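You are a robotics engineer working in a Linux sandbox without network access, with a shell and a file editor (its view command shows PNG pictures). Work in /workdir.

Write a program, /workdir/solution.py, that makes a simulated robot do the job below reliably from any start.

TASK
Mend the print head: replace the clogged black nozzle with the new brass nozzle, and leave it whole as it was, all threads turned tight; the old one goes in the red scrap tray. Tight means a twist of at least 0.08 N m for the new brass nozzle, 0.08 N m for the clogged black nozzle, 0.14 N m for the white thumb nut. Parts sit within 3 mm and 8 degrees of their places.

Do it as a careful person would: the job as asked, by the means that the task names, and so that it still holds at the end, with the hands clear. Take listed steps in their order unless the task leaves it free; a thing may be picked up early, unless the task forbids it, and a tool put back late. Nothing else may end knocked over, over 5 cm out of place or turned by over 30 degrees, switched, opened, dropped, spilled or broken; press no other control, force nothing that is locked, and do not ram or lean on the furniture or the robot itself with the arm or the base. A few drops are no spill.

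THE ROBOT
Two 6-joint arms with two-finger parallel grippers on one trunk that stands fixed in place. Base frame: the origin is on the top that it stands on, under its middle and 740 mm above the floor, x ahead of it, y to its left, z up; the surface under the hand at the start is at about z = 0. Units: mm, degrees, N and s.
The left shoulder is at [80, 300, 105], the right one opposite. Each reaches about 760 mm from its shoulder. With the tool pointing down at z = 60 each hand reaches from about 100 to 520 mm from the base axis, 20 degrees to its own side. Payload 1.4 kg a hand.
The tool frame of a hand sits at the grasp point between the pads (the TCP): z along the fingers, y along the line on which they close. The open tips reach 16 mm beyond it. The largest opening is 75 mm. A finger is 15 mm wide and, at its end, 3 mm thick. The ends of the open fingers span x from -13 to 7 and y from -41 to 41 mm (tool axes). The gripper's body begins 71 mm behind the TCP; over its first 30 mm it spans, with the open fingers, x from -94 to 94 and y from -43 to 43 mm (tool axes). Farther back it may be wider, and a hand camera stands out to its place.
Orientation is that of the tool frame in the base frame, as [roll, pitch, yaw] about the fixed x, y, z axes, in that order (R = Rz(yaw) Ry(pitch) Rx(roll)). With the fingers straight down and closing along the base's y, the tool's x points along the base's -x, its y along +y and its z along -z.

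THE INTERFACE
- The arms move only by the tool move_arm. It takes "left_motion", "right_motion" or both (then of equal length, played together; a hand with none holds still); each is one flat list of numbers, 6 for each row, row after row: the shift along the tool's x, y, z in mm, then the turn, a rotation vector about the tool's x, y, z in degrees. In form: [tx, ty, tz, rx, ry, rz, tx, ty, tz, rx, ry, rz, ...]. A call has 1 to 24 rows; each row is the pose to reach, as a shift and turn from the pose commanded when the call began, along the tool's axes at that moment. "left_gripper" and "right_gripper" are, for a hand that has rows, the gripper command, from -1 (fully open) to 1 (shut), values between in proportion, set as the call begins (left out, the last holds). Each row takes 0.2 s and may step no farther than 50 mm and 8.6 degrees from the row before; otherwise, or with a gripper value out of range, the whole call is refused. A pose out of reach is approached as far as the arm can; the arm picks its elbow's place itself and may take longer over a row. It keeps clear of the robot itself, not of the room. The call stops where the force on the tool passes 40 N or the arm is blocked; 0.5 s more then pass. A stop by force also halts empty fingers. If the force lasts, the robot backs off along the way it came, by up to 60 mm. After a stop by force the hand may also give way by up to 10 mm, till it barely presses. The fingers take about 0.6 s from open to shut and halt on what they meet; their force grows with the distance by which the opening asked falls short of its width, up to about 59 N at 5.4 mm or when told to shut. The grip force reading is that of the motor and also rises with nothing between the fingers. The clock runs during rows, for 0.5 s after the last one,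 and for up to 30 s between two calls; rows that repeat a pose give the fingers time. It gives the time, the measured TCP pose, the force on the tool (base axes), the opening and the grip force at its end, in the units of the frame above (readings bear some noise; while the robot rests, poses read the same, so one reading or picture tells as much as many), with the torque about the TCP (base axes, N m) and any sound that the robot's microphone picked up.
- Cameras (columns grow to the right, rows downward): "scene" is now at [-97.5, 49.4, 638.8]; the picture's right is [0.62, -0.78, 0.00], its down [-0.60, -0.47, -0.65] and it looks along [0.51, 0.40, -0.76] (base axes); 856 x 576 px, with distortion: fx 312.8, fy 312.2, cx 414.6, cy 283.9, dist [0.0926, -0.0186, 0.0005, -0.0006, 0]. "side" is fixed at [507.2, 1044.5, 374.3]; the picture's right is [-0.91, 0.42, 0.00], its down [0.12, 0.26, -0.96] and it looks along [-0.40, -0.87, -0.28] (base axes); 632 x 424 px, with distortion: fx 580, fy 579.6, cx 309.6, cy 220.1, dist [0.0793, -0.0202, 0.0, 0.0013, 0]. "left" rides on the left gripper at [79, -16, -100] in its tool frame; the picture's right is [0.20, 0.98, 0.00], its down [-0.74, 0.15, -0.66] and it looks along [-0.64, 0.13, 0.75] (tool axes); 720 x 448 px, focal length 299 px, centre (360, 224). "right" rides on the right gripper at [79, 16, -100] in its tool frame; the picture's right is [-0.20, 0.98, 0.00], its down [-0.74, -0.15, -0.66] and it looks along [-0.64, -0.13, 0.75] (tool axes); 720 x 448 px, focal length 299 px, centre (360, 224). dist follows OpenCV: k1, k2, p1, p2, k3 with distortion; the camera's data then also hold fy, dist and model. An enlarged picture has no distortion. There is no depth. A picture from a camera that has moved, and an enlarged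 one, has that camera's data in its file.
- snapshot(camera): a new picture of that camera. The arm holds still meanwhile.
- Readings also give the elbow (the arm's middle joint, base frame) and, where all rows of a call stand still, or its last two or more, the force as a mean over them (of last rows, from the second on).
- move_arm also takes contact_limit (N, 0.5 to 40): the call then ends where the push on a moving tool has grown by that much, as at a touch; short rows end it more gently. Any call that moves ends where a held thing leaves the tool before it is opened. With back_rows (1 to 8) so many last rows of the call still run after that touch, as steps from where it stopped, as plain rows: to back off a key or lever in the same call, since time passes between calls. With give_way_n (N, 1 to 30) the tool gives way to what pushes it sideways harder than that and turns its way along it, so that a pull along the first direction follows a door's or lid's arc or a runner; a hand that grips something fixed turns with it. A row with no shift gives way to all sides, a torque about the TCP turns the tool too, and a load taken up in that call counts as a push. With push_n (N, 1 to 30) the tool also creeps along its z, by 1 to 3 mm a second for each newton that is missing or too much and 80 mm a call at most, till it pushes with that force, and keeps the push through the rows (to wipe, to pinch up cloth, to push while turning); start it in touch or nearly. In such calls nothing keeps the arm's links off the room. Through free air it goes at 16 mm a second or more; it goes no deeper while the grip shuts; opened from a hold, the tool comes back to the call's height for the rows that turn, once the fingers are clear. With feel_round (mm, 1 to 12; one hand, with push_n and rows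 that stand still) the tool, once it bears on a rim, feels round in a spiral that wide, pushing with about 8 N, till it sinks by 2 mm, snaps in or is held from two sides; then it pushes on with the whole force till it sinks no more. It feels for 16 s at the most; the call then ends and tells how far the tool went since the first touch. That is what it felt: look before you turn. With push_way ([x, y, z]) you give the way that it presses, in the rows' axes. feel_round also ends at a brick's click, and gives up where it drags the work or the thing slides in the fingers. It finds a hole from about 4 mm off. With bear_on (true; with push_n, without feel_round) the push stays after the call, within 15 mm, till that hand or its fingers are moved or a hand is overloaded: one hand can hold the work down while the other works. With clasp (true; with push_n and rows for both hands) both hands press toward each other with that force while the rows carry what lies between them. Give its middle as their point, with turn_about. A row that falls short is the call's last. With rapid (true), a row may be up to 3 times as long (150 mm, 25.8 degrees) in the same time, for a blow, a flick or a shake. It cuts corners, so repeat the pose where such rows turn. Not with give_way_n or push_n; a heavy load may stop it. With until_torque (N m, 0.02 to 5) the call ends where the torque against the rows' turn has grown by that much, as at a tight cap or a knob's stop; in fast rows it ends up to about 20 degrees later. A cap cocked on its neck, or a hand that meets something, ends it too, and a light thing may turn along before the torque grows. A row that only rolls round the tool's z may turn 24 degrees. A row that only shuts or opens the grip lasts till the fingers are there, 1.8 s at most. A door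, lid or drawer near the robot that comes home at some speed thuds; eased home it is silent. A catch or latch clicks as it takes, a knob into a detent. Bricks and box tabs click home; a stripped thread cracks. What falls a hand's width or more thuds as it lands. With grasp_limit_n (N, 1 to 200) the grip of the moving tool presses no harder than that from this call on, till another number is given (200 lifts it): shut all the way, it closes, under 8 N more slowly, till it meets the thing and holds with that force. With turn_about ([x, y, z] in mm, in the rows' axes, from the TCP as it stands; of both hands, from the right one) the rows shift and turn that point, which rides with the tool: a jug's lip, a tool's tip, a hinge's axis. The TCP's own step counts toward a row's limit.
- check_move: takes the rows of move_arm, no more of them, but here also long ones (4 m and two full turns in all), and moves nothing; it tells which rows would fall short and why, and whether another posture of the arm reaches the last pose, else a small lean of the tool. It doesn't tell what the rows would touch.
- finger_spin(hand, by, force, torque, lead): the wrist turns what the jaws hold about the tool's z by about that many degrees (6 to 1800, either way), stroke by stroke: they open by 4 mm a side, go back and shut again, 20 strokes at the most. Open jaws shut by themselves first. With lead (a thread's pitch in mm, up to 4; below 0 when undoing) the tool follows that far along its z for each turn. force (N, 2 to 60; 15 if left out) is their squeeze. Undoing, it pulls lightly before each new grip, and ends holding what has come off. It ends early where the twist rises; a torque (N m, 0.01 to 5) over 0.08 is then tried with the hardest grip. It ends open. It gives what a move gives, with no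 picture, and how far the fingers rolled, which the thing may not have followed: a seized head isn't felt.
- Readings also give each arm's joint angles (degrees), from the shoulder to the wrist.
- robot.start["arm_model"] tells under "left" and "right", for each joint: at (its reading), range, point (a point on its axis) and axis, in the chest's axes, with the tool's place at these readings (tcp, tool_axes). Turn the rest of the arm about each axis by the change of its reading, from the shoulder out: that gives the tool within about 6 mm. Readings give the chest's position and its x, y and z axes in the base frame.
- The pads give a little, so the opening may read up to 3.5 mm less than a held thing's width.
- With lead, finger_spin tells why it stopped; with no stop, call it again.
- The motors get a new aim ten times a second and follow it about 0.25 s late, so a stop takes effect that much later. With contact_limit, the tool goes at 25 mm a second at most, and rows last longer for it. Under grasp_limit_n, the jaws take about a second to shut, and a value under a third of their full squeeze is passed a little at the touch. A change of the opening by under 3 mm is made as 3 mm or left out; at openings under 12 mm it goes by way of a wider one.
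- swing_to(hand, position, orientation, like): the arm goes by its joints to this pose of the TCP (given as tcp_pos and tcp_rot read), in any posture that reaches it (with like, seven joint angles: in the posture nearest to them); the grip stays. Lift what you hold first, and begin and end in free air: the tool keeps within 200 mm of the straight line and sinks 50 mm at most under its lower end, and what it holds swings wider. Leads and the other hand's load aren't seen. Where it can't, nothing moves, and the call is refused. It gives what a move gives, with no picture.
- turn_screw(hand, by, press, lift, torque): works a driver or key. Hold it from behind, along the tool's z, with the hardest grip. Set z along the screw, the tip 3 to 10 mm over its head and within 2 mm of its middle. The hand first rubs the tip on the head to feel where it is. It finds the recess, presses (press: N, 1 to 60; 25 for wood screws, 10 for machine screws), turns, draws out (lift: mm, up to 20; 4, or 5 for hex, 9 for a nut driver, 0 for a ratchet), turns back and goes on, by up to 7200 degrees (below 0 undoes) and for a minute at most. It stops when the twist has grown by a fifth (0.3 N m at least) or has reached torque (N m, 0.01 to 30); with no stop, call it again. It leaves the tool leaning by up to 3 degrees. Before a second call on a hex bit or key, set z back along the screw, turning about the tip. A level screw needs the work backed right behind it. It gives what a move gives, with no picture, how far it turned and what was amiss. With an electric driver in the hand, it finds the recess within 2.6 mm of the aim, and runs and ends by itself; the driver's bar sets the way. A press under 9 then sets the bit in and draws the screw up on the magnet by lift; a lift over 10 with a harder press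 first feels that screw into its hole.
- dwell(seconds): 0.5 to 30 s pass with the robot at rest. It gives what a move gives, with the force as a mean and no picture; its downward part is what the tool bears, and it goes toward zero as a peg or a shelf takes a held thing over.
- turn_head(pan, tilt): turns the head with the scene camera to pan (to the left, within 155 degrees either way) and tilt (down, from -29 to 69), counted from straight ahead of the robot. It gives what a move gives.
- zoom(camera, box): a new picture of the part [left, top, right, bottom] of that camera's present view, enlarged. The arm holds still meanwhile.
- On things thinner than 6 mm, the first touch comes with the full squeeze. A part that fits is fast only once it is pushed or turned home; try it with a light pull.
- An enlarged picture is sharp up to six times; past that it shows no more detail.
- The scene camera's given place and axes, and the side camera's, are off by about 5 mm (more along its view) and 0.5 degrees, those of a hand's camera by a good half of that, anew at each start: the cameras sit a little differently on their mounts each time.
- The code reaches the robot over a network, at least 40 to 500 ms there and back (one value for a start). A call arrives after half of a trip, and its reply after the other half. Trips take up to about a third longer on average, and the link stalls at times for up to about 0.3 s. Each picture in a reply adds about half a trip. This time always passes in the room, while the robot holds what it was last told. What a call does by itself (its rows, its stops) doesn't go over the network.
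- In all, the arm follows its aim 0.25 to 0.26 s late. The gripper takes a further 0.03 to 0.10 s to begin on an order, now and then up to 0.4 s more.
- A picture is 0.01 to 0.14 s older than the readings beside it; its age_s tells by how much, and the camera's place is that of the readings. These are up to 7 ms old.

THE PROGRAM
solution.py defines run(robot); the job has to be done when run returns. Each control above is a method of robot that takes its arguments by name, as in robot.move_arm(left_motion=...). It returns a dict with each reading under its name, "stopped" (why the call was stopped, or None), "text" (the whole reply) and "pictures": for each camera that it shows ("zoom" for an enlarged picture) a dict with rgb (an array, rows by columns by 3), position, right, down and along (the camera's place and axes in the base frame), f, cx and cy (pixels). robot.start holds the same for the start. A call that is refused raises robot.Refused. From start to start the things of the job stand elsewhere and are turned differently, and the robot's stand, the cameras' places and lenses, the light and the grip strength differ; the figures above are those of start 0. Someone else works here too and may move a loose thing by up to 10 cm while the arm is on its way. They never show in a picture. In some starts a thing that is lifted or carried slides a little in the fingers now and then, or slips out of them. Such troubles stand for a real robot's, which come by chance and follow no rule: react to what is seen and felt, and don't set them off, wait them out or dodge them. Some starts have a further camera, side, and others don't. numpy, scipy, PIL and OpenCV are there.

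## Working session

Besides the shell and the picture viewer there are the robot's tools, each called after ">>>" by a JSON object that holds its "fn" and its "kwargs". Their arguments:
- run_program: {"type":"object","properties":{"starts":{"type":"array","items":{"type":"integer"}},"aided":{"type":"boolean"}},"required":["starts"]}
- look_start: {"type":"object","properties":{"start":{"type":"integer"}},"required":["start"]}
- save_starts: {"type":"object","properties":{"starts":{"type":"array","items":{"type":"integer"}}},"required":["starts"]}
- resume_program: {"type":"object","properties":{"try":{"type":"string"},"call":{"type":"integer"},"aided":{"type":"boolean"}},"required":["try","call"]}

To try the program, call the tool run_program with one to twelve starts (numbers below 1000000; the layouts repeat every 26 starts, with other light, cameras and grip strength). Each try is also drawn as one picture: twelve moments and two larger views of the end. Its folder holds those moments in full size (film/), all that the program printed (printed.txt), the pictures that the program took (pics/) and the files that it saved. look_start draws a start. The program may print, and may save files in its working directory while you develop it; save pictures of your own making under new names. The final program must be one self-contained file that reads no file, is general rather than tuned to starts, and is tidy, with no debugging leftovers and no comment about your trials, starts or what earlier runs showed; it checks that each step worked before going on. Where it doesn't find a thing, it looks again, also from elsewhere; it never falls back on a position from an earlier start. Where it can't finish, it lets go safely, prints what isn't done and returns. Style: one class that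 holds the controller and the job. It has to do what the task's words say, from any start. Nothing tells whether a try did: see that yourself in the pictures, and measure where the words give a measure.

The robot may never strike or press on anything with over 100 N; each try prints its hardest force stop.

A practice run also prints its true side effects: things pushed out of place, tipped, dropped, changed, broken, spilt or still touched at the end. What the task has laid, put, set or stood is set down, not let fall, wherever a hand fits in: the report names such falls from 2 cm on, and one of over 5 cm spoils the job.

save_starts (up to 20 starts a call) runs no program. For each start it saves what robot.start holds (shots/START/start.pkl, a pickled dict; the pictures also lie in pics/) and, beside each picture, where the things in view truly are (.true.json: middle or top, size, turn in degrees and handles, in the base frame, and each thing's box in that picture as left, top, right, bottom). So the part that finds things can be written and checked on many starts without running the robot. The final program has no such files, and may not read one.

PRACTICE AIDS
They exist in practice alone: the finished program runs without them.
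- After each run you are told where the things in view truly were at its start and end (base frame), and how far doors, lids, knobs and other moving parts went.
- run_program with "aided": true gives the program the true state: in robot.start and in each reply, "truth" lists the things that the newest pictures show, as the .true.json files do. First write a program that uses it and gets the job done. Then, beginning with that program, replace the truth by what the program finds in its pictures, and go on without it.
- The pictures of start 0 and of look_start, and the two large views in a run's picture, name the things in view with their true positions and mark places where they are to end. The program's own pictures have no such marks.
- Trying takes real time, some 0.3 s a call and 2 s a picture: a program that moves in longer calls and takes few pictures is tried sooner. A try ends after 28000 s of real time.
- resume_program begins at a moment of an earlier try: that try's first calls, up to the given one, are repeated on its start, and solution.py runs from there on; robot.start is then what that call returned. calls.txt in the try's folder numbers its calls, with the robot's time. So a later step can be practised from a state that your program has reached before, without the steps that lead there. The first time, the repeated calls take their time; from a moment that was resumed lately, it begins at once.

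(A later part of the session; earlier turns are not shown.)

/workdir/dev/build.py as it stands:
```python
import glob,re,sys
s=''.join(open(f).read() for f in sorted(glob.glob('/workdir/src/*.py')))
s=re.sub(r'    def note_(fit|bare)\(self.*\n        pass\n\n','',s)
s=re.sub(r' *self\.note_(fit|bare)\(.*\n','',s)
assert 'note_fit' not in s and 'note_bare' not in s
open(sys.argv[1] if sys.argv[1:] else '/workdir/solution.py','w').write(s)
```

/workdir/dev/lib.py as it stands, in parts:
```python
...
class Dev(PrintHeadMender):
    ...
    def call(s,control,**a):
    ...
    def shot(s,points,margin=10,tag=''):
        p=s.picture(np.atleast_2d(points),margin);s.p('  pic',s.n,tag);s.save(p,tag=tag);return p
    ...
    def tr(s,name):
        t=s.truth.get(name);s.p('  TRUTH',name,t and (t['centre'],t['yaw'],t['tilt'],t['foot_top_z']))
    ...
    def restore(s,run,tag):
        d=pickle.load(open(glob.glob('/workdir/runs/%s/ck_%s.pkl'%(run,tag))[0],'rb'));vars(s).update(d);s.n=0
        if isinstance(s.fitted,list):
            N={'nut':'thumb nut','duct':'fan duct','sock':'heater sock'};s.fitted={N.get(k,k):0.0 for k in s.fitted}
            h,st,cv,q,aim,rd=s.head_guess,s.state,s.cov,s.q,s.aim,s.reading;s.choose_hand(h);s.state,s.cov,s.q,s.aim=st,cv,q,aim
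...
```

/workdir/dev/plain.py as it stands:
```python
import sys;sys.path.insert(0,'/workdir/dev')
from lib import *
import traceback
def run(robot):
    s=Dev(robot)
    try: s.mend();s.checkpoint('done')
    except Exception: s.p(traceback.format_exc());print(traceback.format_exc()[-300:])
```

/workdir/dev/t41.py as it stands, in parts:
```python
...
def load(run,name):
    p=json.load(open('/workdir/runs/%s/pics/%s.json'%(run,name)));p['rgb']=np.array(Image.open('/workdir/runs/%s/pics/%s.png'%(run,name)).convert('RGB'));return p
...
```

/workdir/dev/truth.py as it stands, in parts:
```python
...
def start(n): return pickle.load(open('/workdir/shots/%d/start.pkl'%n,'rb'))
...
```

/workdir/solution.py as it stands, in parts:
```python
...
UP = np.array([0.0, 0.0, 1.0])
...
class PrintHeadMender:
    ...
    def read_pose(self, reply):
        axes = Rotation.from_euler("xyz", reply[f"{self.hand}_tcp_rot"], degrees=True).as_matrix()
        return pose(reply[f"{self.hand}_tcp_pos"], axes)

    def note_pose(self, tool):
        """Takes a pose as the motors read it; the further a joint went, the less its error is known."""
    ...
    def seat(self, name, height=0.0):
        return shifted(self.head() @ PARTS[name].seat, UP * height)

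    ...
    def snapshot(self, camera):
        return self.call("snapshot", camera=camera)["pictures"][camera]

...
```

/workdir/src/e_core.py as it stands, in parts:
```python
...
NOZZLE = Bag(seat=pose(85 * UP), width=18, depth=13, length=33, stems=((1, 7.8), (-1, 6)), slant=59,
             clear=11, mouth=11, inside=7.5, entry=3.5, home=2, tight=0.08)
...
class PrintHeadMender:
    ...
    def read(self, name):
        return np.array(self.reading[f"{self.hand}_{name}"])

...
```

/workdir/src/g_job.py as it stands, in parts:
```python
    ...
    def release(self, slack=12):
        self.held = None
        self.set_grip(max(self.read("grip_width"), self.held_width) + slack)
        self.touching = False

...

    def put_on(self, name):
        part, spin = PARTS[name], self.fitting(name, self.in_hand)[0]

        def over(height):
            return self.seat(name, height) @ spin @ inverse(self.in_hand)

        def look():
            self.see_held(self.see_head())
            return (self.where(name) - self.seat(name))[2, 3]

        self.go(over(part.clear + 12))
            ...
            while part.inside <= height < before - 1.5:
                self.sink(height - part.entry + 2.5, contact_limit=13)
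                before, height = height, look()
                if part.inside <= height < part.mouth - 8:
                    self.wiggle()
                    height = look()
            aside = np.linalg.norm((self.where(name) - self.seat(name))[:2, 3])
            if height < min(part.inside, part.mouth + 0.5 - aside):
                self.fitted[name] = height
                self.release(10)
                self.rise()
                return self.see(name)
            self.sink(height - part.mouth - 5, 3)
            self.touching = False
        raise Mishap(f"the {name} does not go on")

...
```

```bash
cd /workdir && n=$(grep -n "no longer where" runs/037_start152/log.txt | head -1 | cut -d: -f1); sed -n "$((n-12)),$((n+14))p" runs/037_start152/log.txt | cut -c1-170; sed -n 304,310p runs/053_start4074/calls.txt
cat > dev/exp_rel.py <<'E'
import sys;sys.path.insert(0,'/workdir/dev')
from lib import *
import traceback
def run(robot):
    s=Dev(robot);s.restore('053_start4074','put_on_284');s.troubles=(Mishap,robot.Refused,ValueError);n='new nozzle'
    p=pickle.load(open('/workdir/runs/053_start4074/p132.pkl','rb'))
    s.reading=robot.start;s.note_pose(s.read_pose(s.reading));s.aim=s.q
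    def look(tag):
        s.p(tag);s.snapshot(s.hand);s.shot(s.seat(n)[:3,3],40,tag);s.tr('new brass nozzle')
    try:
        look('held')
        s.call('move_arm',left_motion=[0]*6,left_gripper=0.28);s.held=None
        look('open')
        s.call('dwell',seconds=2)
        look('wait')
        for k in range(4):
            T=s.read_pose(s.reading);s.call('move_arm',left_motion=[float(v) for v in np.r_[T[:3,:3].T@(5*UP),0,0,0]])
            look('up%d'%k)
    except Exception: s.p(traceback.format_exc());print(traceback.format_exc()[-300:])
E
cp dev/exp_rel.py solution.py
```

```text
#304 546s/667 move_arm 1r {'gripper': 0.17} -> p [ -0.6   1.  104. ] z [0.  0.1] j6 -105 F [ 3.2 -2.2  0.7] Tz 0.05 w 30.7 0.1
#305 550s/669 move_arm 14r {'rapid': True} -> p [  1.2  -3.4 104. ] z [-0.2 -0.1] j6 102 F [3.6 1.8 0.7] Tz -0.03 w 30.7 0.1
  pic 126 see_head score 0.71 n 799 surprise [ 0.2 -0.6 -0.2 -0.1  0.   0.1]
  pic 127 see_fitted score 0.56 n 984 at [-0.1 -0.  91.6]
#307 552s/672 move_arm 1r  -> p [  1.6  -0.5 103.9] z [-0.2  0.1] j6 105 F [4.9 1.3 1.9] Tz -0.05 w 30.7 0.0
#308 553s/673 move_arm 1r {'grasp_limit_n': 30.0, 'gripper': 1.0} -> p [  1.7  -0.7 103.7] z [-0.1 -0.1] j6 106 F [ 0.7 -0.3 -0.5] Tz -0.06 w 17.0 25.9
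#309 557s/678 move_arm 18r {'rapid': True} -> p [ -1.8   3.  105. ] z [-0.1  0.5] j6 -102 F [ 4.  -1.3  2.9] Tz 0.05 w 17.0 26.0
>> stroke new nozzle 1.83 -1.83 30.0
#310 559s/679 move_arm 1r {'gripper': 0.17} -> p [ -1.5   3.4 104.7] z [-0.5  0.7] j6 -104 F [-1.5  0.5 -0.6] Tz -0.04 w 31.2 0.1
#311 562s/682 move_arm 14r {'rapid': True} -> p [  2.3  -2.1 103.9] z [0.5 0. ] j6 102 F [3.8 0.8 1.9] Tz -0.04 w 31.2 0.1
  pic 128 see_head score 0.69 n 796 surprise [ 0.3 -0.1 -0.1 -0.  -0.   0.1]
  pic 129 see_fitted score 0.24 n 987 at [-0.  -0.1 89.9]
!! install Mishap('the new nozzle is no longer where it was')
>> recover new nozzle
#313 565s/684 move_arm 6r  -> p [  2.4  -1.5 128. ] z [ 0.3 -0.2] j6 105 F [-3.2  0.6 -2.7] Tz -0.1 w 31.2 0.0
#314 566s/685 move_arm 1r {'gripper': -0.6} -> p [  1.9  -2.7 128.3] z [ 0.1 -0.4] j6 106 F [-0.7  0.5 -1.7] Tz -0.05 w 60.0 0.1
>> look_at 150.0
#315 569s/687 move_arm 11r  -> p [  3.7 -41.9 149.8] z [-0.  -0.1] j6 71 F [-4.6 -0.2 -3.2] Tz 0.08 w 60.0 0.0
  pic 130 see_head score 0.64 n 839 surprise [-0.   0.3 -0.3  0.  -0.  -0.1]
  pic 131 see_fitted score 0.30 n 1052 at [-0.   0.  92.1]
#317 571s/690 move_arm 1r {'gripper': -1.0} -> p [  3.6 -42.3 150.4] z [ 0.1 -0.2] j6 71 F [-0.2 -0.1 -1.4] Tz 0.04 w 74.9 0.1
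>> locate new nozzle
>> spot new nozzle
  pic 132 spot score 0.25 n 671 at [   5.2 -107.1   23.4]
  pic 133 spot score 0.00 n 0 at [ 0.5 -0.1  9. ]
  pic 134 spot score 0.60 n 1194 at [ 1.9  7.3 89.6]
>> install new nozzle
304 541.9 s move_arm
305 542.0 s zoom
306 545.4 s move_arm
307 545.4 s zoom
308 547.3 s move_arm
309 549.1 s move_arm
310 549.2 s zoom
```

>>> {"fn": "resume_program", "kwargs": {"try": "053_start4074", "call": 306, "aided": true}}

```text
start 4074: the program ran to its end; ended at 554 s after 20 calls; force stops 0; side effects: none; picture: runs/054_start4074/film.png
truly, at the start (base frame, mm): fan duct middle [146.0, 175.0, 90.0], turned -135.0 degrees; new brass nozzle middle [194.0, 173.0, 17.0], turned 84.0 degrees; heater sock middle [158.0, 187.0, 80.0], turned -135.0 degrees; white thumb nut middle [128.0, 158.0, 105.0], turned -135.0 degrees; clogged black nozzle middle [158.0, 187.0, 86.0], turned -135.0 degrees; red scrap tray inside top [300.0, 306.0, 4.0], turned -97.0 degrees; red scrap tray middle [300.0, 306.0, 14.0], turned -97.0 degrees; print head leaflet middle [384.0, 20.0, 133.0], turned -152.0 degrees; nozzle stand middle [100.0, 40.0, 9.0], turned -145.0 degrees; brass brush middle [52.0, -505.0, 9.0], turned -123.0 degrees
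truly, at the end (base frame, mm): fan duct middle [300.0, 159.0, 5.0], turned 16.0 degrees; new brass nozzle middle [158.0, 187.0, 89.0], turned 74.0 degrees; heater sock middle [-22.0, 175.0, 14.0], turned 39.0 degrees; white thumb nut middle [232.0, 114.0, 7.0], turned -170.0 degrees; clogged black nozzle middle [304.0, 310.0, 13.0], turned -141.0 degrees; red scrap tray inside top [303.0, 303.0, 4.0], turned -97.0 degrees; nozzle stand middle [100.0, 40.0, 9.0], turned -145.0 degrees; red scrap tray middle [303.0, 303.0, 14.0], turned -97.0 degrees; print head leaflet middle [384.0, 20.0, 133.0], turned -152.0 degrees; brass brush middle [52.0, -505.0, 9.0], turned -123.0 degrees
```

```bash
cd /workdir && cp dev/final_052.py solution.py; grep -v "pic " runs/054_start4074/log.txt | cut -c1-170
```

```text
held
  TRUTH new brass nozzle ([158.0, 188.0, 92.0], 74.0, 1, [75.0, 108.0])
#287 547s/355 move_arm 1r {'gripper': 0.28} -> p [-4.1 -5.7 96. ] z [38. 22.] j6 44 F [-2.5 -1.9  0.7] Tz 0.05 w 26.8 0.0
open
  TRUTH new brass nozzle ([158.0, 187.0, 89.0], 74.0, 0, [72.0, 105.0])
#290 550s/357 dwell  {'seconds': 2} -> p [-4.2 -5.9 95.9] z [38. 22.] j6 44 F [-0.1 -0.9  1.2] Tz 0.06 w 26.8 0.1
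wait
  TRUTH new brass nozzle ([158.0, 187.0, 89.0], 74.0, 0, [72.0, 105.0])
#293 551s/359 move_arm 1r  -> p [-6.2 -5.1 97.5] z [37.5 22.3] j6 44 F [ 0.  -0.8 -2.9] Tz 0.04 w 26.8 0.0
up0
  TRUTH new brass nozzle ([158.0, 187.0, 89.0], 74.0, 0, [72.0, 105.0])
#296 552s/360 move_arm 1r  -> p [ -6.5  -4.6 103. ] z [37.5 22.3] j6 44 F [ 1.1  0.1 -2.8] Tz 0.02 w 26.8 0.0
up1
  TRUTH new brass nozzle ([158.0, 187.0, 89.0], 74.0, 0, [72.0, 105.0])
#299 553s/362 move_arm 1r  -> p [ -7.3  -4.4 107.4] z [37.5 22.3] j6 44 F [ 0.4  0.7 -3.2] Tz 0.03 w 26.8 0.0
up2
  TRUTH new brass nozzle ([158.0, 187.0, 89.0], 74.0, 0, [72.0, 105.0])
#302 554s/363 move_arm 1r  -> p [ -6.4  -4.7 112.6] z [37.4 22.2] j6 44 F [-0.1  1.1 -2.7] Tz 0.05 w 26.8 0.1
up3
  TRUTH new brass nozzle ([158.0, 187.0, 89.0], 74.0, 0, [72.0, 105.0])
```

```bash
cd /workdir && cat > dev/exp_rel2.py <<'E'
def run(robot):
    def tr(r):
        print([(t['centre'],t['tilt']) for t in r.get('truth',[]) if 'brass nozzle' in t['name']],r.get('left_tcp_pos'),r.get('left_grip_width'),[l for l in r['text'].split('\n') if 'heard' in l])
    tr(robot.start);tr(robot.snapshot(camera='left'));tr(robot.snapshot(camera='scene'));tr(robot.dwell(seconds=2));tr(robot.snapshot(camera='left'))
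E
cp dev/exp_rel2.py solution.py
```

```text
(no output)
```

>>> {"fn": "resume_program", "kwargs": {"try": "053_start4074", "call": 308, "aided": true}}

```text
start 4074: the program ran to its end; ended at 550 s after 4 calls; force stops 0; side effects: none; picture: runs/055_start4074/film.png
truly, at the start (base frame, mm): fan duct middle [146.0, 175.0, 90.0], turned -135.0 degrees; new brass nozzle middle [194.0, 173.0, 17.0], turned 84.0 degrees; heater sock middle [158.0, 187.0, 80.0], turned -135.0 degrees; white thumb nut middle [128.0, 158.0, 105.0], turned -135.0 degrees; clogged black nozzle middle [158.0, 187.0, 86.0], turned -135.0 degrees; red scrap tray inside top [300.0, 306.0, 4.0], turned -97.0 degrees; red scrap tray middle [300.0, 306.0, 14.0], turned -97.0 degrees; print head leaflet middle [384.0, 20.0, 133.0], turned -152.0 degrees; nozzle stand middle [100.0, 40.0, 9.0], turned -145.0 degrees; brass brush middle [52.0, -505.0, 9.0], turned -123.0 degrees
truly, at the end (base frame, mm): fan duct middle [300.0, 159.0, 5.0], turned 16.0 degrees; new brass nozzle middle [116.0, 292.0, 9.0], turned 88.0 degrees; heater sock middle [-22.0, 175.0, 14.0], turned 39.0 degrees; white thumb nut middle [232.0, 114.0, 7.0], turned -170.0 degrees; clogged black nozzle middle [304.0, 310.0, 13.0], turned -141.0 degrees; red scrap tray inside top [303.0, 303.0, 4.0], turned -97.0 degrees; nozzle stand middle [100.0, 40.0, 9.0], turned -145.0 degrees; red scrap tray middle [303.0, 303.0, 14.0], turned -97.0 degrees; print head leaflet middle [384.0, 20.0, 133.0], turned -152.0 degrees; brass brush middle [52.0, -505.0, 9.0], turned -123.0 degrees
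[([114.0, 259.0, 10.0], 81)] [157.3, 194.6, 95.4] 26.8 []
[([115.0, 264.0, 9.0], 90)] None None []
[([116.0, 270.0, 9.0], 90)] None None []
[([116.0, 292.0, 9.0], 90)] [157.4, 195.1, 95.3] 26.8 []
[([116.0, 292.0, 9.0], 90)] None None []
```

>>> {"fn": "resume_program", "kwargs": {"try": "053_start4074", "call": 309, "aided": true}}

```text
start 4074: the program ran to its end; ended at 552 s after 4 calls; force stops 0; side effects: none; picture: runs/056_start4074/film.png
truly, at the start (base frame, mm): fan duct middle [146.0, 175.0, 90.0], turned -135.0 degrees; new brass nozzle middle [194.0, 173.0, 17.0], turned 84.0 degrees; heater sock middle [158.0, 187.0, 80.0], turned -135.0 degrees; white thumb nut middle [128.0, 158.0, 105.0], turned -135.0 degrees; clogged black nozzle middle [158.0, 187.0, 86.0], turned -135.0 degrees; red scrap tray inside top [300.0, 306.0, 4.0], turned -97.0 degrees; red scrap tray middle [300.0, 306.0, 14.0], turned -97.0 degrees; print head leaflet middle [384.0, 20.0, 133.0], turned -152.0 degrees; nozzle stand middle [100.0, 40.0, 9.0], turned -145.0 degrees; brass brush middle [52.0, -505.0, 9.0], turned -123.0 degrees
truly, at the end (base frame, mm): fan duct middle [300.0, 159.0, 5.0], turned 16.0 degrees; new brass nozzle middle [116.0, 292.0, 9.0], turned 88.0 degrees; heater sock middle [-22.0, 175.0, 14.0], turned 39.0 degrees; white thumb nut middle [232.0, 114.0, 7.0], turned -170.0 degrees; clogged black nozzle middle [304.0, 310.0, 13.0], turned -141.0 degrees; red scrap tray inside top [303.0, 303.0, 4.0], turned -97.0 degrees; nozzle stand middle [100.0, 40.0, 9.0], turned -145.0 degrees; red scrap tray middle [303.0, 303.0, 14.0], turned -97.0 degrees; print head leaflet middle [384.0, 20.0, 133.0], turned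 -152.0 degrees; brass brush middle [52.0, -505.0, 9.0], turned -123.0 degrees
[([116.0, 292.0, 9.0], 90)] [159.4, 194.8, 116.5] 26.8 []
[([116.0, 292.0, 9.0], 90)] None None []
[([116.0, 292.0, 9.0], 90)] None None []
[([116.0, 292.0, 9.0], 90)] [158.7, 194.1, 117.2] 26.8 []
[([116.0, 292.0, 9.0], 90)] None None []
```

```bash
cd /workdir && cp dev/final_052.py solution.py
```

```text
(no output)
```

```bash
cd /workdir && cat > dev/exp_rel3.py <<'E'
import os,time
def run(robot):
    k=int(os.path.basename(os.getcwd())[:3])-57
    def tr(tag,r):
        print(k,tag,[(t['centre'],t['tilt']) for t in r.get('truth',[]) if 'brass nozzle' in t['name']],r.get('left_tcp_pos'),r.get('left_force'),r.get('left_grip_width'),r.get('stopped'))
    z=[0.]*6
    tr('start',robot.start)
    if k==1: time.sleep(.3)
    if k==2: time.sleep(1.)
    if k==3: tr('small',robot.move_arm(left_motion=z,left_gripper=0.46))
    tr('open',robot.move_arm(left_motion=z,left_gripper=1-26.7/37.5))
    tr('later',robot.snapshot(camera='left'))
E
cp dev/exp_rel3.py solution.py
```

```text
(no output)
```

>>> {"fn": "resume_program", "kwargs": {"try": "053_start4074", "call": 307, "aided": true}}

```text
start 4074: the program ran to its end; ended at 546 s after 2 calls; force stops 0; side effects: none; picture: runs/057_start4074/film.png
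truly, at the start (base frame, mm): fan duct middle [146.0, 175.0, 90.0], turned -135.0 degrees; new brass nozzle middle [194.0, 173.0, 17.0], turned 84.0 degrees; heater sock middle [158.0, 187.0, 80.0], turned -135.0 degrees; white thumb nut middle [128.0, 158.0, 105.0], turned -135.0 degrees; clogged black nozzle middle [158.0, 187.0, 86.0], turned -135.0 degrees; red scrap tray inside top [300.0, 306.0, 4.0], turned -97.0 degrees; red scrap tray middle [300.0, 306.0, 14.0], turned -97.0 degrees; print head leaflet middle [384.0, 20.0, 133.0], turned -152.0 degrees; nozzle stand middle [100.0, 40.0, 9.0], turned -145.0 degrees; brass brush middle [52.0, -505.0, 9.0], turned -123.0 degrees
truly, at the end (base frame, mm): fan duct middle [300.0, 159.0, 5.0], turned 16.0 degrees; new brass nozzle middle [158.0, 187.0, 89.0], turned 74.0 degrees; heater sock middle [-22.0, 175.0, 14.0], turned 39.0 degrees; white thumb nut middle [232.0, 114.0, 7.0], turned -170.0 degrees; clogged black nozzle middle [304.0, 310.0, 13.0], turned -141.0 degrees; red scrap tray inside top [303.0, 303.0, 4.0], turned -97.0 degrees; nozzle stand middle [100.0, 40.0, 9.0], turned -145.0 degrees; red scrap tray middle [303.0, 303.0, 14.0], turned -97.0 degrees; print head leaflet middle [384.0, 20.0, 133.0], turned -152.0 degrees; brass brush middle [52.0, -505.0, 9.0], turned -123.0 degrees
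0 start [([158.0, 188.0, 92.0], 1)] [156.6, 194.7, 96.4] [-0.1, -0.5, 3.0] 16.7 None
0 open [([158.0, 187.0, 89.0], 0)] [157.1, 194.7, 95.5] [-3.8, -1.5, 0.2] 26.8 None
0 later [([158.0, 187.0, 89.0], 0)] None None None None
```

>>> {"fn": "resume_program", "kwargs": {"try": "053_start4074", "call": 307, "aided": true}}

```text
start 4074: the program ran to its end; ended at 547 s after 2 calls; force stops 0; side effects: none; picture: runs/058_start4074/film.png
truly, at the start (base frame, mm): fan duct middle [146.0, 175.0, 90.0], turned -135.0 degrees; new brass nozzle middle [194.0, 173.0, 17.0], turned 84.0 degrees; heater sock middle [158.0, 187.0, 80.0], turned -135.0 degrees; white thumb nut middle [128.0, 158.0, 105.0], turned -135.0 degrees; clogged black nozzle middle [158.0, 187.0, 86.0], turned -135.0 degrees; red scrap tray inside top [300.0, 306.0, 4.0], turned -97.0 degrees; red scrap tray middle [300.0, 306.0, 14.0], turned -97.0 degrees; print head leaflet middle [384.0, 20.0, 133.0], turned -152.0 degrees; nozzle stand middle [100.0, 40.0, 9.0], turned -145.0 degrees; brass brush middle [52.0, -505.0, 9.0], turned -123.0 degrees
truly, at the end (base frame, mm): fan duct middle [300.0, 159.0, 5.0], turned 16.0 degrees; new brass nozzle middle [158.0, 187.0, 89.0], turned 74.0 degrees; heater sock middle [-22.0, 175.0, 14.0], turned 39.0 degrees; white thumb nut middle [232.0, 114.0, 7.0], turned -170.0 degrees; clogged black nozzle middle [304.0, 310.0, 13.0], turned -141.0 degrees; red scrap tray inside top [303.0, 303.0, 4.0], turned -97.0 degrees; nozzle stand middle [100.0, 40.0, 9.0], turned -145.0 degrees; red scrap tray middle [303.0, 303.0, 14.0], turned -97.0 degrees; print head leaflet middle [384.0, 20.0, 133.0], turned -152.0 degrees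; brass brush middle [52.0, -505.0, 9.0], turned -123.0 degrees
1 start [([158.0, 188.0, 92.0], 1)] [156.6, 194.7, 96.4] [-0.1, -0.5, 3.0] 16.7 None
1 open [([158.0, 187.0, 89.0], 0)] [157.2, 194.6, 95.5] [-4.1, -1.7, 0.0] 26.8 None
1 later [([158.0, 187.0, 89.0], 0)] None None None None
```

>>> {"fn": "resume_program", "kwargs": {"try": "053_start4074", "call": 307, "aided": true}}

```text
start 4074: the program ran to its end; ended at 547 s after 2 calls; force stops 0; side effects: none; picture: runs/059_start4074/film.png
truly, at the start (base frame, mm): fan duct middle [146.0, 175.0, 90.0], turned -135.0 degrees; new brass nozzle middle [194.0, 173.0, 17.0], turned 84.0 degrees; heater sock middle [158.0, 187.0, 80.0], turned -135.0 degrees; white thumb nut middle [128.0, 158.0, 105.0], turned -135.0 degrees; clogged black nozzle middle [158.0, 187.0, 86.0], turned -135.0 degrees; red scrap tray inside top [300.0, 306.0, 4.0], turned -97.0 degrees; red scrap tray middle [300.0, 306.0, 14.0], turned -97.0 degrees; print head leaflet middle [384.0, 20.0, 133.0], turned -152.0 degrees; nozzle stand middle [100.0, 40.0, 9.0], turned -145.0 degrees; brass brush middle [52.0, -505.0, 9.0], turned -123.0 degrees
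truly, at the end (base frame, mm): fan duct middle [300.0, 159.0, 5.0], turned 16.0 degrees; new brass nozzle middle [116.0, 267.0, 9.0], turned -92.0 degrees; heater sock middle [-22.0, 175.0, 14.0], turned 39.0 degrees; white thumb nut middle [232.0, 114.0, 7.0], turned -170.0 degrees; clogged black nozzle middle [304.0, 310.0, 13.0], turned -141.0 degrees; red scrap tray inside top [303.0, 303.0, 4.0], turned -97.0 degrees; nozzle stand middle [100.0, 40.0, 9.0], turned -145.0 degrees; red scrap tray middle [303.0, 303.0, 14.0], turned -97.0 degrees; print head leaflet middle [384.0, 20.0, 133.0], turned -152.0 degrees; brass brush middle [52.0, -505.0, 9.0], turned -123.0 degrees
2 start [([158.0, 188.0, 92.0], 1)] [156.6, 194.7, 96.4] [-0.1, -0.5, 3.0] 16.7 None
2 open [([114.0, 259.0, 10.0], 81)] [157.2, 194.6, 95.5] [-4.1, -1.6, 0.0] 26.8 None
2 later [([115.0, 264.0, 9.0], 90)] None None None None
```

>>> {"fn": "resume_program", "kwargs": {"try": "053_start4074", "call": 307, "aided": true}}

```text
start 4074: the program ran to its end; ended at 548 s after 3 calls; force stops 0; side effects: none; picture: runs/060_start4074/film.png
truly, at the start (base frame, mm): fan duct middle [146.0, 175.0, 90.0], turned -135.0 degrees; new brass nozzle middle [194.0, 173.0, 17.0], turned 84.0 degrees; heater sock middle [158.0, 187.0, 80.0], turned -135.0 degrees; white thumb nut middle [128.0, 158.0, 105.0], turned -135.0 degrees; clogged black nozzle middle [158.0, 187.0, 86.0], turned -135.0 degrees; red scrap tray inside top [300.0, 306.0, 4.0], turned -97.0 degrees; red scrap tray middle [300.0, 306.0, 14.0], turned -97.0 degrees; print head leaflet middle [384.0, 20.0, 133.0], turned -152.0 degrees; nozzle stand middle [100.0, 40.0, 9.0], turned -145.0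 degrees; brass brush middle [52.0, -505.0, 9.0], turned -123.0 degrees
truly, at the end (base frame, mm): fan duct middle [300.0, 159.0, 5.0], turned 16.0 degrees; new brass nozzle middle [158.0, 187.0, 89.0], turned 74.0 degrees; heater sock middle [-22.0, 175.0, 14.0], turned 39.0 degrees; white thumb nut middle [232.0, 114.0, 7.0], turned -170.0 degrees; clogged black nozzle middle [304.0, 310.0, 13.0], turned -141.0 degrees; red scrap tray inside top [303.0, 303.0, 4.0], turned -97.0 degrees; nozzle stand middle [100.0, 40.0, 9.0], turned -145.0 degrees; red scrap tray middle [303.0, 303.0, 14.0], turned -97.0 degrees; print head leaflet middle [384.0, 20.0, 133.0], turned -152.0 degrees; brass brush middle [52.0, -505.0, 9.0], turned -123.0 degrees
3 start [([158.0, 188.0, 92.0], 1)] [156.6, 194.7, 96.4] [-0.1, -0.5, 3.0] 16.7 None
3 small [([158.0, 187.0, 89.0], 0)] [156.4, 194.6, 95.8] [-4.6, -1.6, 0.4] 19.9 None
3 open [([158.0, 187.0, 89.0], 0)] [157.2, 195.0, 95.2] [-1.0, -1.5, 0.6] 27.0 None
3 later [([158.0, 187.0, 89.0], 0)] None None None None
```

```bash
cd /workdir && cp dev/final_052.py solution.py
```

```text
(no output)
```

```bash
cd /workdir && cat > dev/exp_rel3.py <<'E'
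import os,time,numpy as np
from scipy.spatial.transform import Rotation as R
def run(robot):
    k=int(os.path.basename(os.getcwd())[:3])-61
    out=[]
    def tr(tag,r):
        out.append((tag,[(t['centre'][2],t['tilt']) for t in r.get('truth',[]) if 'brass nozzle' in t['name']],r['left_tcp_pos'][2],r['left_force'][2]));return r
    d=R.from_euler('xyz',robot.start['left_tcp_rot'],degrees=True).as_matrix().T@[0,0,-1.]
    def sink(h,**o): return robot.move_arm(left_motion=[float(v) for f in(.5,1) for v in (*(d*h*f),0,0,0)],**o)
    time.sleep([1.,.05,.42,.77,1.33,.61][k])
    for i in range(2+k%2): tr('sink',sink(2.5,contact_limit=10))
    tr('back',sink(-1.5-k%2))
    tr('open',robot.move_arm(left_motion=[0.]*6,left_gripper=1-26.7/37.5))
    print(k,out)
E
cp dev/exp_rel3.py solution.py
```

```text
(no output)
```

>>> {"fn": "resume_program", "kwargs": {"try": "053_start4074", "call": 307, "aided": true}}

```text
start 4074: the program ran to its end; ended at 550 s after 4 calls; force stops 0; side effects: none; picture: runs/061_start4074/film.png
truly, at the start (base frame, mm): fan duct middle [146.0, 175.0, 90.0], turned -135.0 degrees; new brass nozzle middle [194.0, 173.0, 17.0], turned 84.0 degrees; heater sock middle [158.0, 187.0, 80.0], turned -135.0 degrees; white thumb nut middle [128.0, 158.0, 105.0], turned -135.0 degrees; clogged black nozzle middle [158.0, 187.0, 86.0], turned -135.0 degrees; red scrap tray inside top [300.0, 306.0, 4.0], turned -97.0 degrees; red scrap tray middle [300.0, 306.0, 14.0], turned -97.0 degrees; print head leaflet middle [384.0, 20.0, 133.0], turned -152.0 degrees; nozzle stand middle [100.0, 40.0, 9.0], turned -145.0 degrees; brass brush middle [52.0, -505.0, 9.0], turned -123.0 degrees
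truly, at the end (base frame, mm): fan duct middle [300.0, 159.0, 5.0], turned 16.0 degrees; new brass nozzle middle [158.0, 187.0, 89.0], turned 74.0 degrees; heater sock middle [-22.0, 175.0, 14.0], turned 39.0 degrees; white thumb nut middle [232.0, 114.0, 7.0], turned -170.0 degrees; clogged black nozzle middle [304.0, 310.0, 13.0], turned -141.0 degrees; red scrap tray inside top [303.0, 303.0, 4.0], turned -97.0 degrees; nozzle stand middle [100.0, 40.0, 9.0], turned -145.0 degrees; red scrap tray middle [303.0, 303.0, 14.0], turned -97.0 degrees; print head leaflet middle [384.0, 20.0, 133.0], turned -152.0 degrees; brass brush middle [52.0, -505.0, 9.0], turned -123.0 degrees
0 [('sink', [(92.0, 2)], 96.4, 6.1), ('sink', [(92.0, 2)], 96.1, 8.6), ('back', [(92.0, 2)], 96.3, 1.7), ('open', [(89.0, 0)], 92.4, 0.4)]
```

>>> {"fn": "resume_program", "kwargs": {"try": "053_start4074", "call": 307, "aided": true}}

```text
start 4074: the program ran to its end; ended at 550 s after 5 calls; force stops 0; side effects: none; picture: runs/062_start4074/film.png
truly, at the start (base frame, mm): fan duct middle [146.0, 175.0, 90.0], turned -135.0 degrees; new brass nozzle middle [194.0, 173.0, 17.0], turned 84.0 degrees; heater sock middle [158.0, 187.0, 80.0], turned -135.0 degrees; white thumb nut middle [128.0, 158.0, 105.0], turned -135.0 degrees; clogged black nozzle middle [158.0, 187.0, 86.0], turned -135.0 degrees; red scrap tray inside top [300.0, 306.0, 4.0], turned -97.0 degrees; red scrap tray middle [300.0, 306.0, 14.0], turned -97.0 degrees; print head leaflet middle [384.0, 20.0, 133.0], turned -152.0 degrees; nozzle stand middle [100.0, 40.0, 9.0], turned -145.0 degrees; brass brush middle [52.0, -505.0, 9.0], turned -123.0 degrees
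truly, at the end (base frame, mm): fan duct middle [300.0, 159.0, 5.0], turned 16.0 degrees; new brass nozzle middle [158.0, 187.0, 89.0], turned 74.0 degrees; heater sock middle [-22.0, 175.0, 14.0], turned 39.0 degrees; white thumb nut middle [232.0, 114.0, 7.0], turned -170.0 degrees; clogged black nozzle middle [304.0, 310.0, 13.0], turned -141.0 degrees; red scrap tray inside top [303.0, 303.0, 4.0], turned -97.0 degrees; nozzle stand middle [100.0, 40.0, 9.0], turned -145.0 degrees; red scrap tray middle [303.0, 303.0, 14.0], turned -97.0 degrees; print head leaflet middle [384.0, 20.0, 133.0], turned -152.0 degrees; brass brush middle [52.0, -505.0, 9.0], turned -123.0 degrees
1 [('sink', [(92.0, 2)], 96.4, 6.3), ('sink', [(92.0, 2)], 96.1, 8.7), ('sink', [(92.0, 2)], 95.9, 11.9), ('back', [(92.0, 2)], 96.0, 8.5), ('open', [(89.0, 0)], 89.5, 1.1)]
```

>>> {"fn": "resume_program", "kwargs": {"try": "053_start4074", "call": 307, "aided": true}}

```text
start 4074: the program ran to its end; ended at 550 s after 4 calls; force stops 0; side effects: none; picture: runs/063_start4074/film.png
truly, at the start (base frame, mm): fan duct middle [146.0, 175.0, 90.0], turned -135.0 degrees; new brass nozzle middle [194.0, 173.0, 17.0], turned 84.0 degrees; heater sock middle [158.0, 187.0, 80.0], turned -135.0 degrees; white thumb nut middle [128.0, 158.0, 105.0], turned -135.0 degrees; clogged black nozzle middle [158.0, 187.0, 86.0], turned -135.0 degrees; red scrap tray inside top [300.0, 306.0, 4.0], turned -97.0 degrees; red scrap tray middle [300.0, 306.0, 14.0], turned -97.0 degrees; print head leaflet middle [384.0, 20.0, 133.0], turned -152.0 degrees; nozzle stand middle [100.0, 40.0, 9.0], turned -145.0 degrees; brass brush middle [52.0, -505.0, 9.0], turned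 -123.0 degrees
truly, at the end (base frame, mm): fan duct middle [300.0, 159.0, 5.0], turned 16.0 degrees; new brass nozzle middle [158.0, 187.0, 89.0], turned 74.0 degrees; heater sock middle [-22.0, 175.0, 14.0], turned 39.0 degrees; white thumb nut middle [232.0, 114.0, 7.0], turned -170.0 degrees; clogged black nozzle middle [304.0, 310.0, 13.0], turned -141.0 degrees; red scrap tray inside top [303.0, 303.0, 4.0], turned -97.0 degrees; nozzle stand middle [100.0, 40.0, 9.0], turned -145.0 degrees; red scrap tray middle [303.0, 303.0, 14.0], turned -97.0 degrees; print head leaflet middle [384.0, 20.0, 133.0], turned -152.0 degrees; brass brush middle [52.0, -505.0, 9.0], turned -123.0 degrees
2 [('sink', [(92.0, 2)], 96.4, 6.0), ('sink', [(92.0, 2)], 96.1, 8.8), ('back', [(92.0, 2)], 96.3, 1.1), ('open', [(89.0, 0)], 92.5, 0.8)]
```

>>> {"fn": "resume_program", "kwargs": {"try": "053_start4074", "call": 307, "aided": true}}

```text
start 4074: the program ran to its end; ended at 551 s after 5 calls; force stops 0; side effects: none; picture: runs/064_start4074/film.png
truly, at the start (base frame, mm): fan duct middle [146.0, 175.0, 90.0], turned -135.0 degrees; new brass nozzle middle [194.0, 173.0, 17.0], turned 84.0 degrees; heater sock middle [158.0, 187.0, 80.0], turned -135.0 degrees; white thumb nut middle [128.0, 158.0, 105.0], turned -135.0 degrees; clogged black nozzle middle [158.0, 187.0, 86.0], turned -135.0 degrees; red scrap tray inside top [300.0, 306.0, 4.0], turned -97.0 degrees; red scrap tray middle [300.0, 306.0, 14.0], turned -97.0 degrees; print head leaflet middle [384.0, 20.0, 133.0], turned -152.0 degrees; nozzle stand middle [100.0, 40.0, 9.0], turned -145.0 degrees; brass brush middle [52.0, -505.0, 9.0], turned -123.0 degrees
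truly, at the end (base frame, mm): fan duct middle [300.0, 159.0, 5.0], turned 16.0 degrees; new brass nozzle middle [158.0, 187.0, 89.0], turned 74.0 degrees; heater sock middle [-22.0, 175.0, 14.0], turned 39.0 degrees; white thumb nut middle [232.0, 114.0, 7.0], turned -170.0 degrees; clogged black nozzle middle [304.0, 310.0, 13.0], turned -141.0 degrees; red scrap tray inside top [303.0, 303.0, 4.0], turned -97.0 degrees; nozzle stand middle [100.0, 40.0, 9.0], turned -145.0 degrees; red scrap tray middle [303.0, 303.0, 14.0], turned -97.0 degrees; print head leaflet middle [384.0, 20.0, 133.0], turned -152.0 degrees; brass brush middle [52.0, -505.0, 9.0], turned -123.0 degrees
3 [('sink', [(92.0, 2)], 96.4, 6.1), ('sink', [(92.0, 2)], 96.1, 8.6), ('sink', [(92.0, 2)], 95.9, 11.6), ('back', [(92.0, 2)], 96.0, 8.3), ('open', [(89.0, 0)], 89.4, 1.7)]
```

>>> {"fn": "resume_program", "kwargs": {"try": "053_start4074", "call": 307, "aided": true}}

```text
start 4074: the program ran to its end; ended at 551 s after 4 calls; force stops 0; side effects: none; picture: runs/065_start4074/film.png
truly, at the start (base frame, mm): fan duct middle [146.0, 175.0, 90.0], turned -135.0 degrees; new brass nozzle middle [194.0, 173.0, 17.0], turned 84.0 degrees; heater sock middle [158.0, 187.0, 80.0], turned -135.0 degrees; white thumb nut middle [128.0, 158.0, 105.0], turned -135.0 degrees; clogged black nozzle middle [158.0, 187.0, 86.0], turned -135.0 degrees; red scrap tray inside top [300.0, 306.0, 4.0], turned -97.0 degrees; red scrap tray middle [300.0, 306.0, 14.0], turned -97.0 degrees; print head leaflet middle [384.0, 20.0, 133.0], turned -152.0 degrees; nozzle stand middle [100.0, 40.0, 9.0], turned -145.0 degrees; brass brush middle [52.0, -505.0, 9.0], turned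 -123.0 degrees
truly, at the end (base frame, mm): fan duct middle [300.0, 159.0, 5.0], turned 16.0 degrees; new brass nozzle middle [158.0, 187.0, 89.0], turned 74.0 degrees; heater sock middle [-22.0, 175.0, 14.0], turned 39.0 degrees; white thumb nut middle [232.0, 114.0, 7.0], turned -170.0 degrees; clogged black nozzle middle [304.0, 310.0, 13.0], turned -141.0 degrees; red scrap tray inside top [303.0, 303.0, 4.0], turned -97.0 degrees; nozzle stand middle [100.0, 40.0, 9.0], turned -145.0 degrees; red scrap tray middle [303.0, 303.0, 14.0], turned -97.0 degrees; print head leaflet middle [384.0, 20.0, 133.0], turned -152.0 degrees; brass brush middle [52.0, -505.0, 9.0], turned -123.0 degrees
4 [('sink', [(92.0, 2)], 96.4, 6.1), ('sink', [(92.0, 2)], 96.1, 8.8), ('back', [(92.0, 2)], 96.3, 1.6), ('open', [(89.0, 0)], 92.6, -0.7)]
```

>>> {"fn": "resume_program", "kwargs": {"try": "053_start4074", "call": 307, "aided": true}}

```text
start 4074: the program ran to its end; ended at 551 s after 5 calls; force stops 0; side effects: none; picture: runs/066_start4074/film.png
truly, at the start (base frame, mm): fan duct middle [146.0, 175.0, 90.0], turned -135.0 degrees; new brass nozzle middle [194.0, 173.0, 17.0], turned 84.0 degrees; heater sock middle [158.0, 187.0, 80.0], turned -135.0 degrees; white thumb nut middle [128.0, 158.0, 105.0], turned -135.0 degrees; clogged black nozzle middle [158.0, 187.0, 86.0], turned -135.0 degrees; red scrap tray inside top [300.0, 306.0, 4.0], turned -97.0 degrees; red scrap tray middle [300.0, 306.0, 14.0], turned -97.0 degrees; print head leaflet middle [384.0, 20.0, 133.0], turned -152.0 degrees; nozzle stand middle [100.0, 40.0, 9.0], turned -145.0 degrees; brass brush middle [52.0, -505.0, 9.0], turned -123.0 degrees
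truly, at the end (base frame, mm): fan duct middle [300.0, 159.0, 5.0], turned 16.0 degrees; new brass nozzle middle [158.0, 187.0, 89.0], turned 74.0 degrees; heater sock middle [-22.0, 175.0, 14.0], turned 39.0 degrees; white thumb nut middle [232.0, 114.0, 7.0], turned -170.0 degrees; clogged black nozzle middle [304.0, 310.0, 13.0], turned -141.0 degrees; red scrap tray inside top [303.0, 303.0, 4.0], turned -97.0 degrees; nozzle stand middle [100.0, 40.0, 9.0], turned -145.0 degrees; red scrap tray middle [303.0, 303.0, 14.0], turned -97.0 degrees; print head leaflet middle [384.0, 20.0, 133.0], turned -152.0 degrees; brass brush middle [52.0, -505.0, 9.0], turned -123.0 degrees
5 [('sink', [(92.0, 2)], 96.4, 6.1), ('sink', [(92.0, 2)], 96.1, 8.8), ('sink', [(92.0, 2)], 95.9, 11.9), ('back', [(92.0, 2)], 96.0, 8.5), ('open', [(89.0, 0)], 89.4, 1.7)]
```

```bash
cd /workdir && cp dev/final_052.py solution.py
```

```text
(no output)
```

```bash
cd /workdir && python3 - <<'E'
p='/workdir/src/g_job.py'
s=open(p).read()
a='''    def put_on(self, name):
'''
b='''    def put_on(self, name):
        """Lowers the held part onto its seat and lets go; the nozzle, which can wedge on the way, under a light push."""
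'''
assert s.count(a)==1; s=s.replace(a,b.replace('Lowers the held part onto its seat and lets go; the nozzle, which can wedge on the way, under a light push.','Lowers the held part onto its seat and lets go: of the nozzle, which can wedge, under a light push.'))
a='''                self.fitted[name] = height
                self.release(10)
'''
b='''                self.fitted[name] = height
                if part is NOZZLE:
                    self.sink(3.5, contact_limit=10)
                self.release(10)
'''
assert s.count(a)==1; s=s.replace(a,b)
open(p,'w').write(s)
E
sed -n '309,352p;437,455p' runs/053_start4074/log.txt | cut -c1-200
```

```text
>> pick_up new nozzle
#225 396s/494 move_arm 1r {'gripper': 0.31} -> p [-187.5   11.7   61.4] z [ 5.  36.3] j6 -70 F [-1.9 -2.8 -2.2] Tz -0.01 w 25.6 0.2
#226 402s/498 move_arm 24r  -> p [-67.1  76.6  78.1] z [15.1 -1.1] j6 44 F [-4.3  1.6 -1.3] Tz -0.03 w 25.6 0.0
#227 405s/500 move_arm 12r  -> p [-24.6  57.5  50.5] z [  1.8 -32.3] j6 113 F [-4.1  4.1  0. ] Tz -0.01 w 25.6 0.1
  pic 88 see_loose score 0.62 n 1077 surprise [ 1.   4.1  3.1  3.9 -2.4  0.2]
#229 408s/505 move_arm 7r  -> p [-23.6  54.1  50.1] z [ -0.5 -32.8] j6 112 F [ 3.  -1.8 -0.9] Tz 0.05 w 25.6 0.1
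  pic 89 see_loose score 0.60 n 1042 surprise [ 0.6  0.4  0.9 -0.1 -1.5 -0.1]
#231 410s/507 move_arm 7r  -> p [-23.7  54.4  50.7] z [ -0.2 -32.6] j6 111 F [0.6 0.3 1.1] Tz 0.01 w 25.6 0.0
  pic 90 see_loose score 0.58 n 1049 surprise [ 0.5  0.1  0.3 -0.3 -0.8 -0.1]
#233 413s/511 move_arm 7r  -> p [-22.6  52.7  50.7] z [ -0.1 -32.9] j6 112 F [-1.2  2.4  0.5] Tz 0.01 w 25.6 0.1
  pic 91 see_loose score 0.59 n 1042 surprise [ 0.4  0.3  0.4  0.2 -0.6 -0. ]
#235 416s/514 move_arm 7r  -> p [-23.3  52.4  52.4] z [ -0.1 -32.6] j6 111 F [0.1 0.3 2.3] Tz 0.0 w 25.6 0.1
  pic 92 see_loose score 0.58 n 1051 surprise [ 0.5 -0.3  0.7  0.1 -0.6 -0.1]
#237 419s/521 move_arm 7r  -> p [-23.4  50.6  51.9] z [  0.1 -32.8] j6 111 F [-0.7  0.6  1.3] Tz 0.0 w 25.6 0.0
  pic 93 see_loose score 0.58 n 1035 surprise [ 0.5 -0.   0.  -0.2 -0.4 -0.1]
#239 422s/526 move_arm 11r {'contact_limit': 12} -> p [-20.5  43.9  48. ] z [ -0.3 -33.5] j6 112 F [-3.   3.2  1. ] Tz -0.03 w 25.6 0.5 stopped in row 6 (left hand): the force on the tool changed by a
  pic 94 see_loose score 0.60 n 1093 surprise [ 0.1 -0.  -0.4  0.3 -1.  -0. ]
#241 424s/530 move_arm 8r {'contact_limit': 12} -> p [-20.5  43.9  48. ] z [ -0.2 -33.4] j6 112 F [-2.   1.6  0.8] Tz -0.01 w 25.6 0.4 stopped in row 3 (left hand): the force on the tool changed by as
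  pic 95 see_loose score 0.61 n 1084 surprise [ 0.2 -0.1  0.3  0.2 -0.9 -0. ]
#243 426s/536 move_arm 8r {'contact_limit': 12} -> p [-20.1  44.   48. ] z [ -0.4 -33.3] j6 112 F [-1.8  1.8  1.7] Tz 0.01 w 25.6 0.0 stopped in row 4 (left hand): the force on the tool changed by as 
  pic 96 see_loose score 0.60 n 1084 surprise [ 0.2  0.1 -0.2 -0.4 -0.7 -0. ]
!! install Mishap('the fingers do not get round the new nozzle')
>> recover new nozzle
#245 429s/542 move_arm 6r  -> p [-30.2  74.9  60.6] z [ -0.6 -29.1] j6 111 F [-3.7  2.4 -1.5] Tz 0.09 w 25.6 0.2
#246 430s/543 move_arm 3r  -> p [-39.1  92.6  68.4] z [ -0.9 -26.4] j6 110 F [-4.8  2.8 -1.4] Tz 0.08 w 25.6 0.0
#247 432s/543 move_arm 1r {'gripper': -1.0} -> p [-38.6  93.3  68.6] z [ -0.8 -26.2] j6 110 F [ 0.5 -1.  -0.8] Tz -0.04 w 75.0 0.0
>> locate new nozzle
>> spot new nozzle
  pic 97 spot score 0.72 n 1180 at [-15.1  34.5  20.1]
>> install new nozzle
CHECKPOINT install_249 call 249
>> fetch new nozzle
>> pick_up new nozzle
#250 440s/575 move_arm 1r {'gripper': 0.47} -> p [-38.9  93.2  68.5] z [ -0.8 -26.2] j6 110 F [-0.2  0.7  0.4] Tz 0.02 w 19.6 0.1
#251 446s/579 move_arm 24r  -> p [18.2 49.3 77.9] z [-2.8 -8.2] j6 20 F [ 4.3 -3.9  1.7] Tz 0.07 w 19.6 0.1
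#252 450s/580 move_arm 14r  -> p [-4.5 42.5 62.4] z [-3.8 -3.5] j6 -40 F [ 2.5 -4.4  0.5] Tz 0.01 w 19.6 0.0
  pic 98 see_loose score 0.51 n 1218 surprise [-0.3 -3.  -4.6 -0.9  0.2 -0.2]
#254 452s/585 move_arm 7r  -> p [-4.  44.9 54.1] z [-3.8 -2.6] j6 -40 F [0.2 1.3 2.6] Tz -0.03 w 19.6 0.0
  pic 99 see_loose score 0.57 n 1046 surprise [ 0.1 -0.1  0.  -1.8  0.5 -0. ]
#256 456s/588 move_arm 11r {'contact_limit': 12} -> p [-3.9 46.4 28.3] z [-3.8 -2.6] j6 -40 F [-0.5  0.2  2.6] Tz 0.02 w 19.6 0.1
  pic 100 see_loose score 0.60 n 963 surprise [-0.2  0.   0.3 -0.4 -0.1  0. ]
#258 459s/593 move_arm 1r {'grasp_limit_n': 30.0, 'gripper': 1.0} -> p [-4.2 46.4 27.8] z [-4.  -2.5] j6 -40 F [ 1.  -3.4  1.7] Tz 0.01 w 4.4 30.9
#259 461s/594 move_arm 7r  -> p [-3.4 47.9 60.3] z [-3.9 -2. ] j6 -40 F [ 0.6 -0.7 -3.9] Tz 0.0 w 4.4 30.9
  pic 101 see_held score 0.59 n 1102 moved [ 0.2 -0.2  0.2  0.4  2.3  0. ] rel [-15.   39.  -33.8 109.1  36.3]
>> pick_up new nozzle
#318 567s/742 move_arm 1r {'gripper': 0.42} -> p [ 17.   13.8 150. ] z [12.9  7. ] j6 99 F [-1.4  2.3 -3.9] Tz -0.05 w 21.9 0.1
#319 571s/745 move_arm 18r  -> p [-37.5 -71.7  56.2] z [ -2.1 -35.1] j6 38 F [-2.1  1.1  1.8] Tz 0.07 w 21.9 0.1
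  pic 138 see_loose score 0.67 n 981 surprise [ 1.1  1.4 -2.   0.3 -0.4 -0.1]
#321 574s/748 move_arm 7r  -> p [-45.  -78.9  40.9] z [ -3.  -35.3] j6 36 F [-0.4  0.7  2.5] Tz 0.05 w 21.9 0.1
  pic 139 see_loose score 0.68 n 979 surprise [ 0.6 -0.3 -0.2 -0.2 -0.2 -0.1]
#323 577s/751 move_arm 7r  -> p [-44.4 -81.   40.8] z [ -2.8 -35.5] j6 36 F [-2.   0.3  2.6] Tz -0.03 w 21.9 0.1
  pic 140 see_loose score 0.67 n 980 surprise [ 0.6 -0.2  0.2 -0.1 -0.2 -0. ]
#325 579s/755 move_arm 7r  -> p [-43.9 -81.8  41. ] z [ -3.  -35.6] j6 36 F [0.6 1.7 2.3] Tz -0.06 w 21.9 0.0
  pic 141 see_loose score 0.68 n 980 surprise [ 0.3 -0.1 -0.1  0.  -0.1 -0. ]
#327 582s/758 move_arm 7r  -> p [-43.6 -80.9  40.8] z [ -3.1 -35.6] j6 36 F [-0.1  1.4  2.2] Tz -0.02 w 21.9 0.1
  pic 142 see_loose score 0.67 n 980 surprise [ 0.2 -0.2  0.   0.  -0.1 -0. ]
#329 586s/761 move_arm 10r {'contact_limit': 12} -> p [-49.1 -87.7  22.3] z [ -2.3 -35.6] j6 35 F [ 4.3 -5.3  9.8] Tz 0.03 w 21.9 0.1
  pic 143 see_loose score 0.67 n 976 surprise [ 0.5  0.5  0.1 -0.3 -0.1 -0. ]
#331 587s/764 move_arm 2r {'contact_limit': 12} -> p [-48.7 -90.3  22.2] z [ -1.2 -36. ] j6 34 F [ 8.8 -8.9 19.5] Tz 0.04 w 21.7 0.0
  pic 144 see_loose score 0.65 n 979 surprise [ 0.2  0.7 -1.7  0.1  0.1  0. ]
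#333 589s/767 move_arm 2r {'contact_limit': 12} -> p [-48.8 -90.4  21.9] z [ -0.9 -36.1] j6 33 F [ 12.9 -12.7  26.5] Tz 0.09 w 21.7 0.0
  pic 145 see_loose score 0.65 n 978 surprise [ 0.3  0.2 -0.4 -0.1  0.2 -0. ]
!! install Mishap('the fingers do not get round the new nozzle')
```

```bash
cd /workdir && python3 dev/build.py dev/final_067.py && awk 'length>120' dev/final_067.py | wc -l && cp dev/plain.py solution.py
```

```text
0
```

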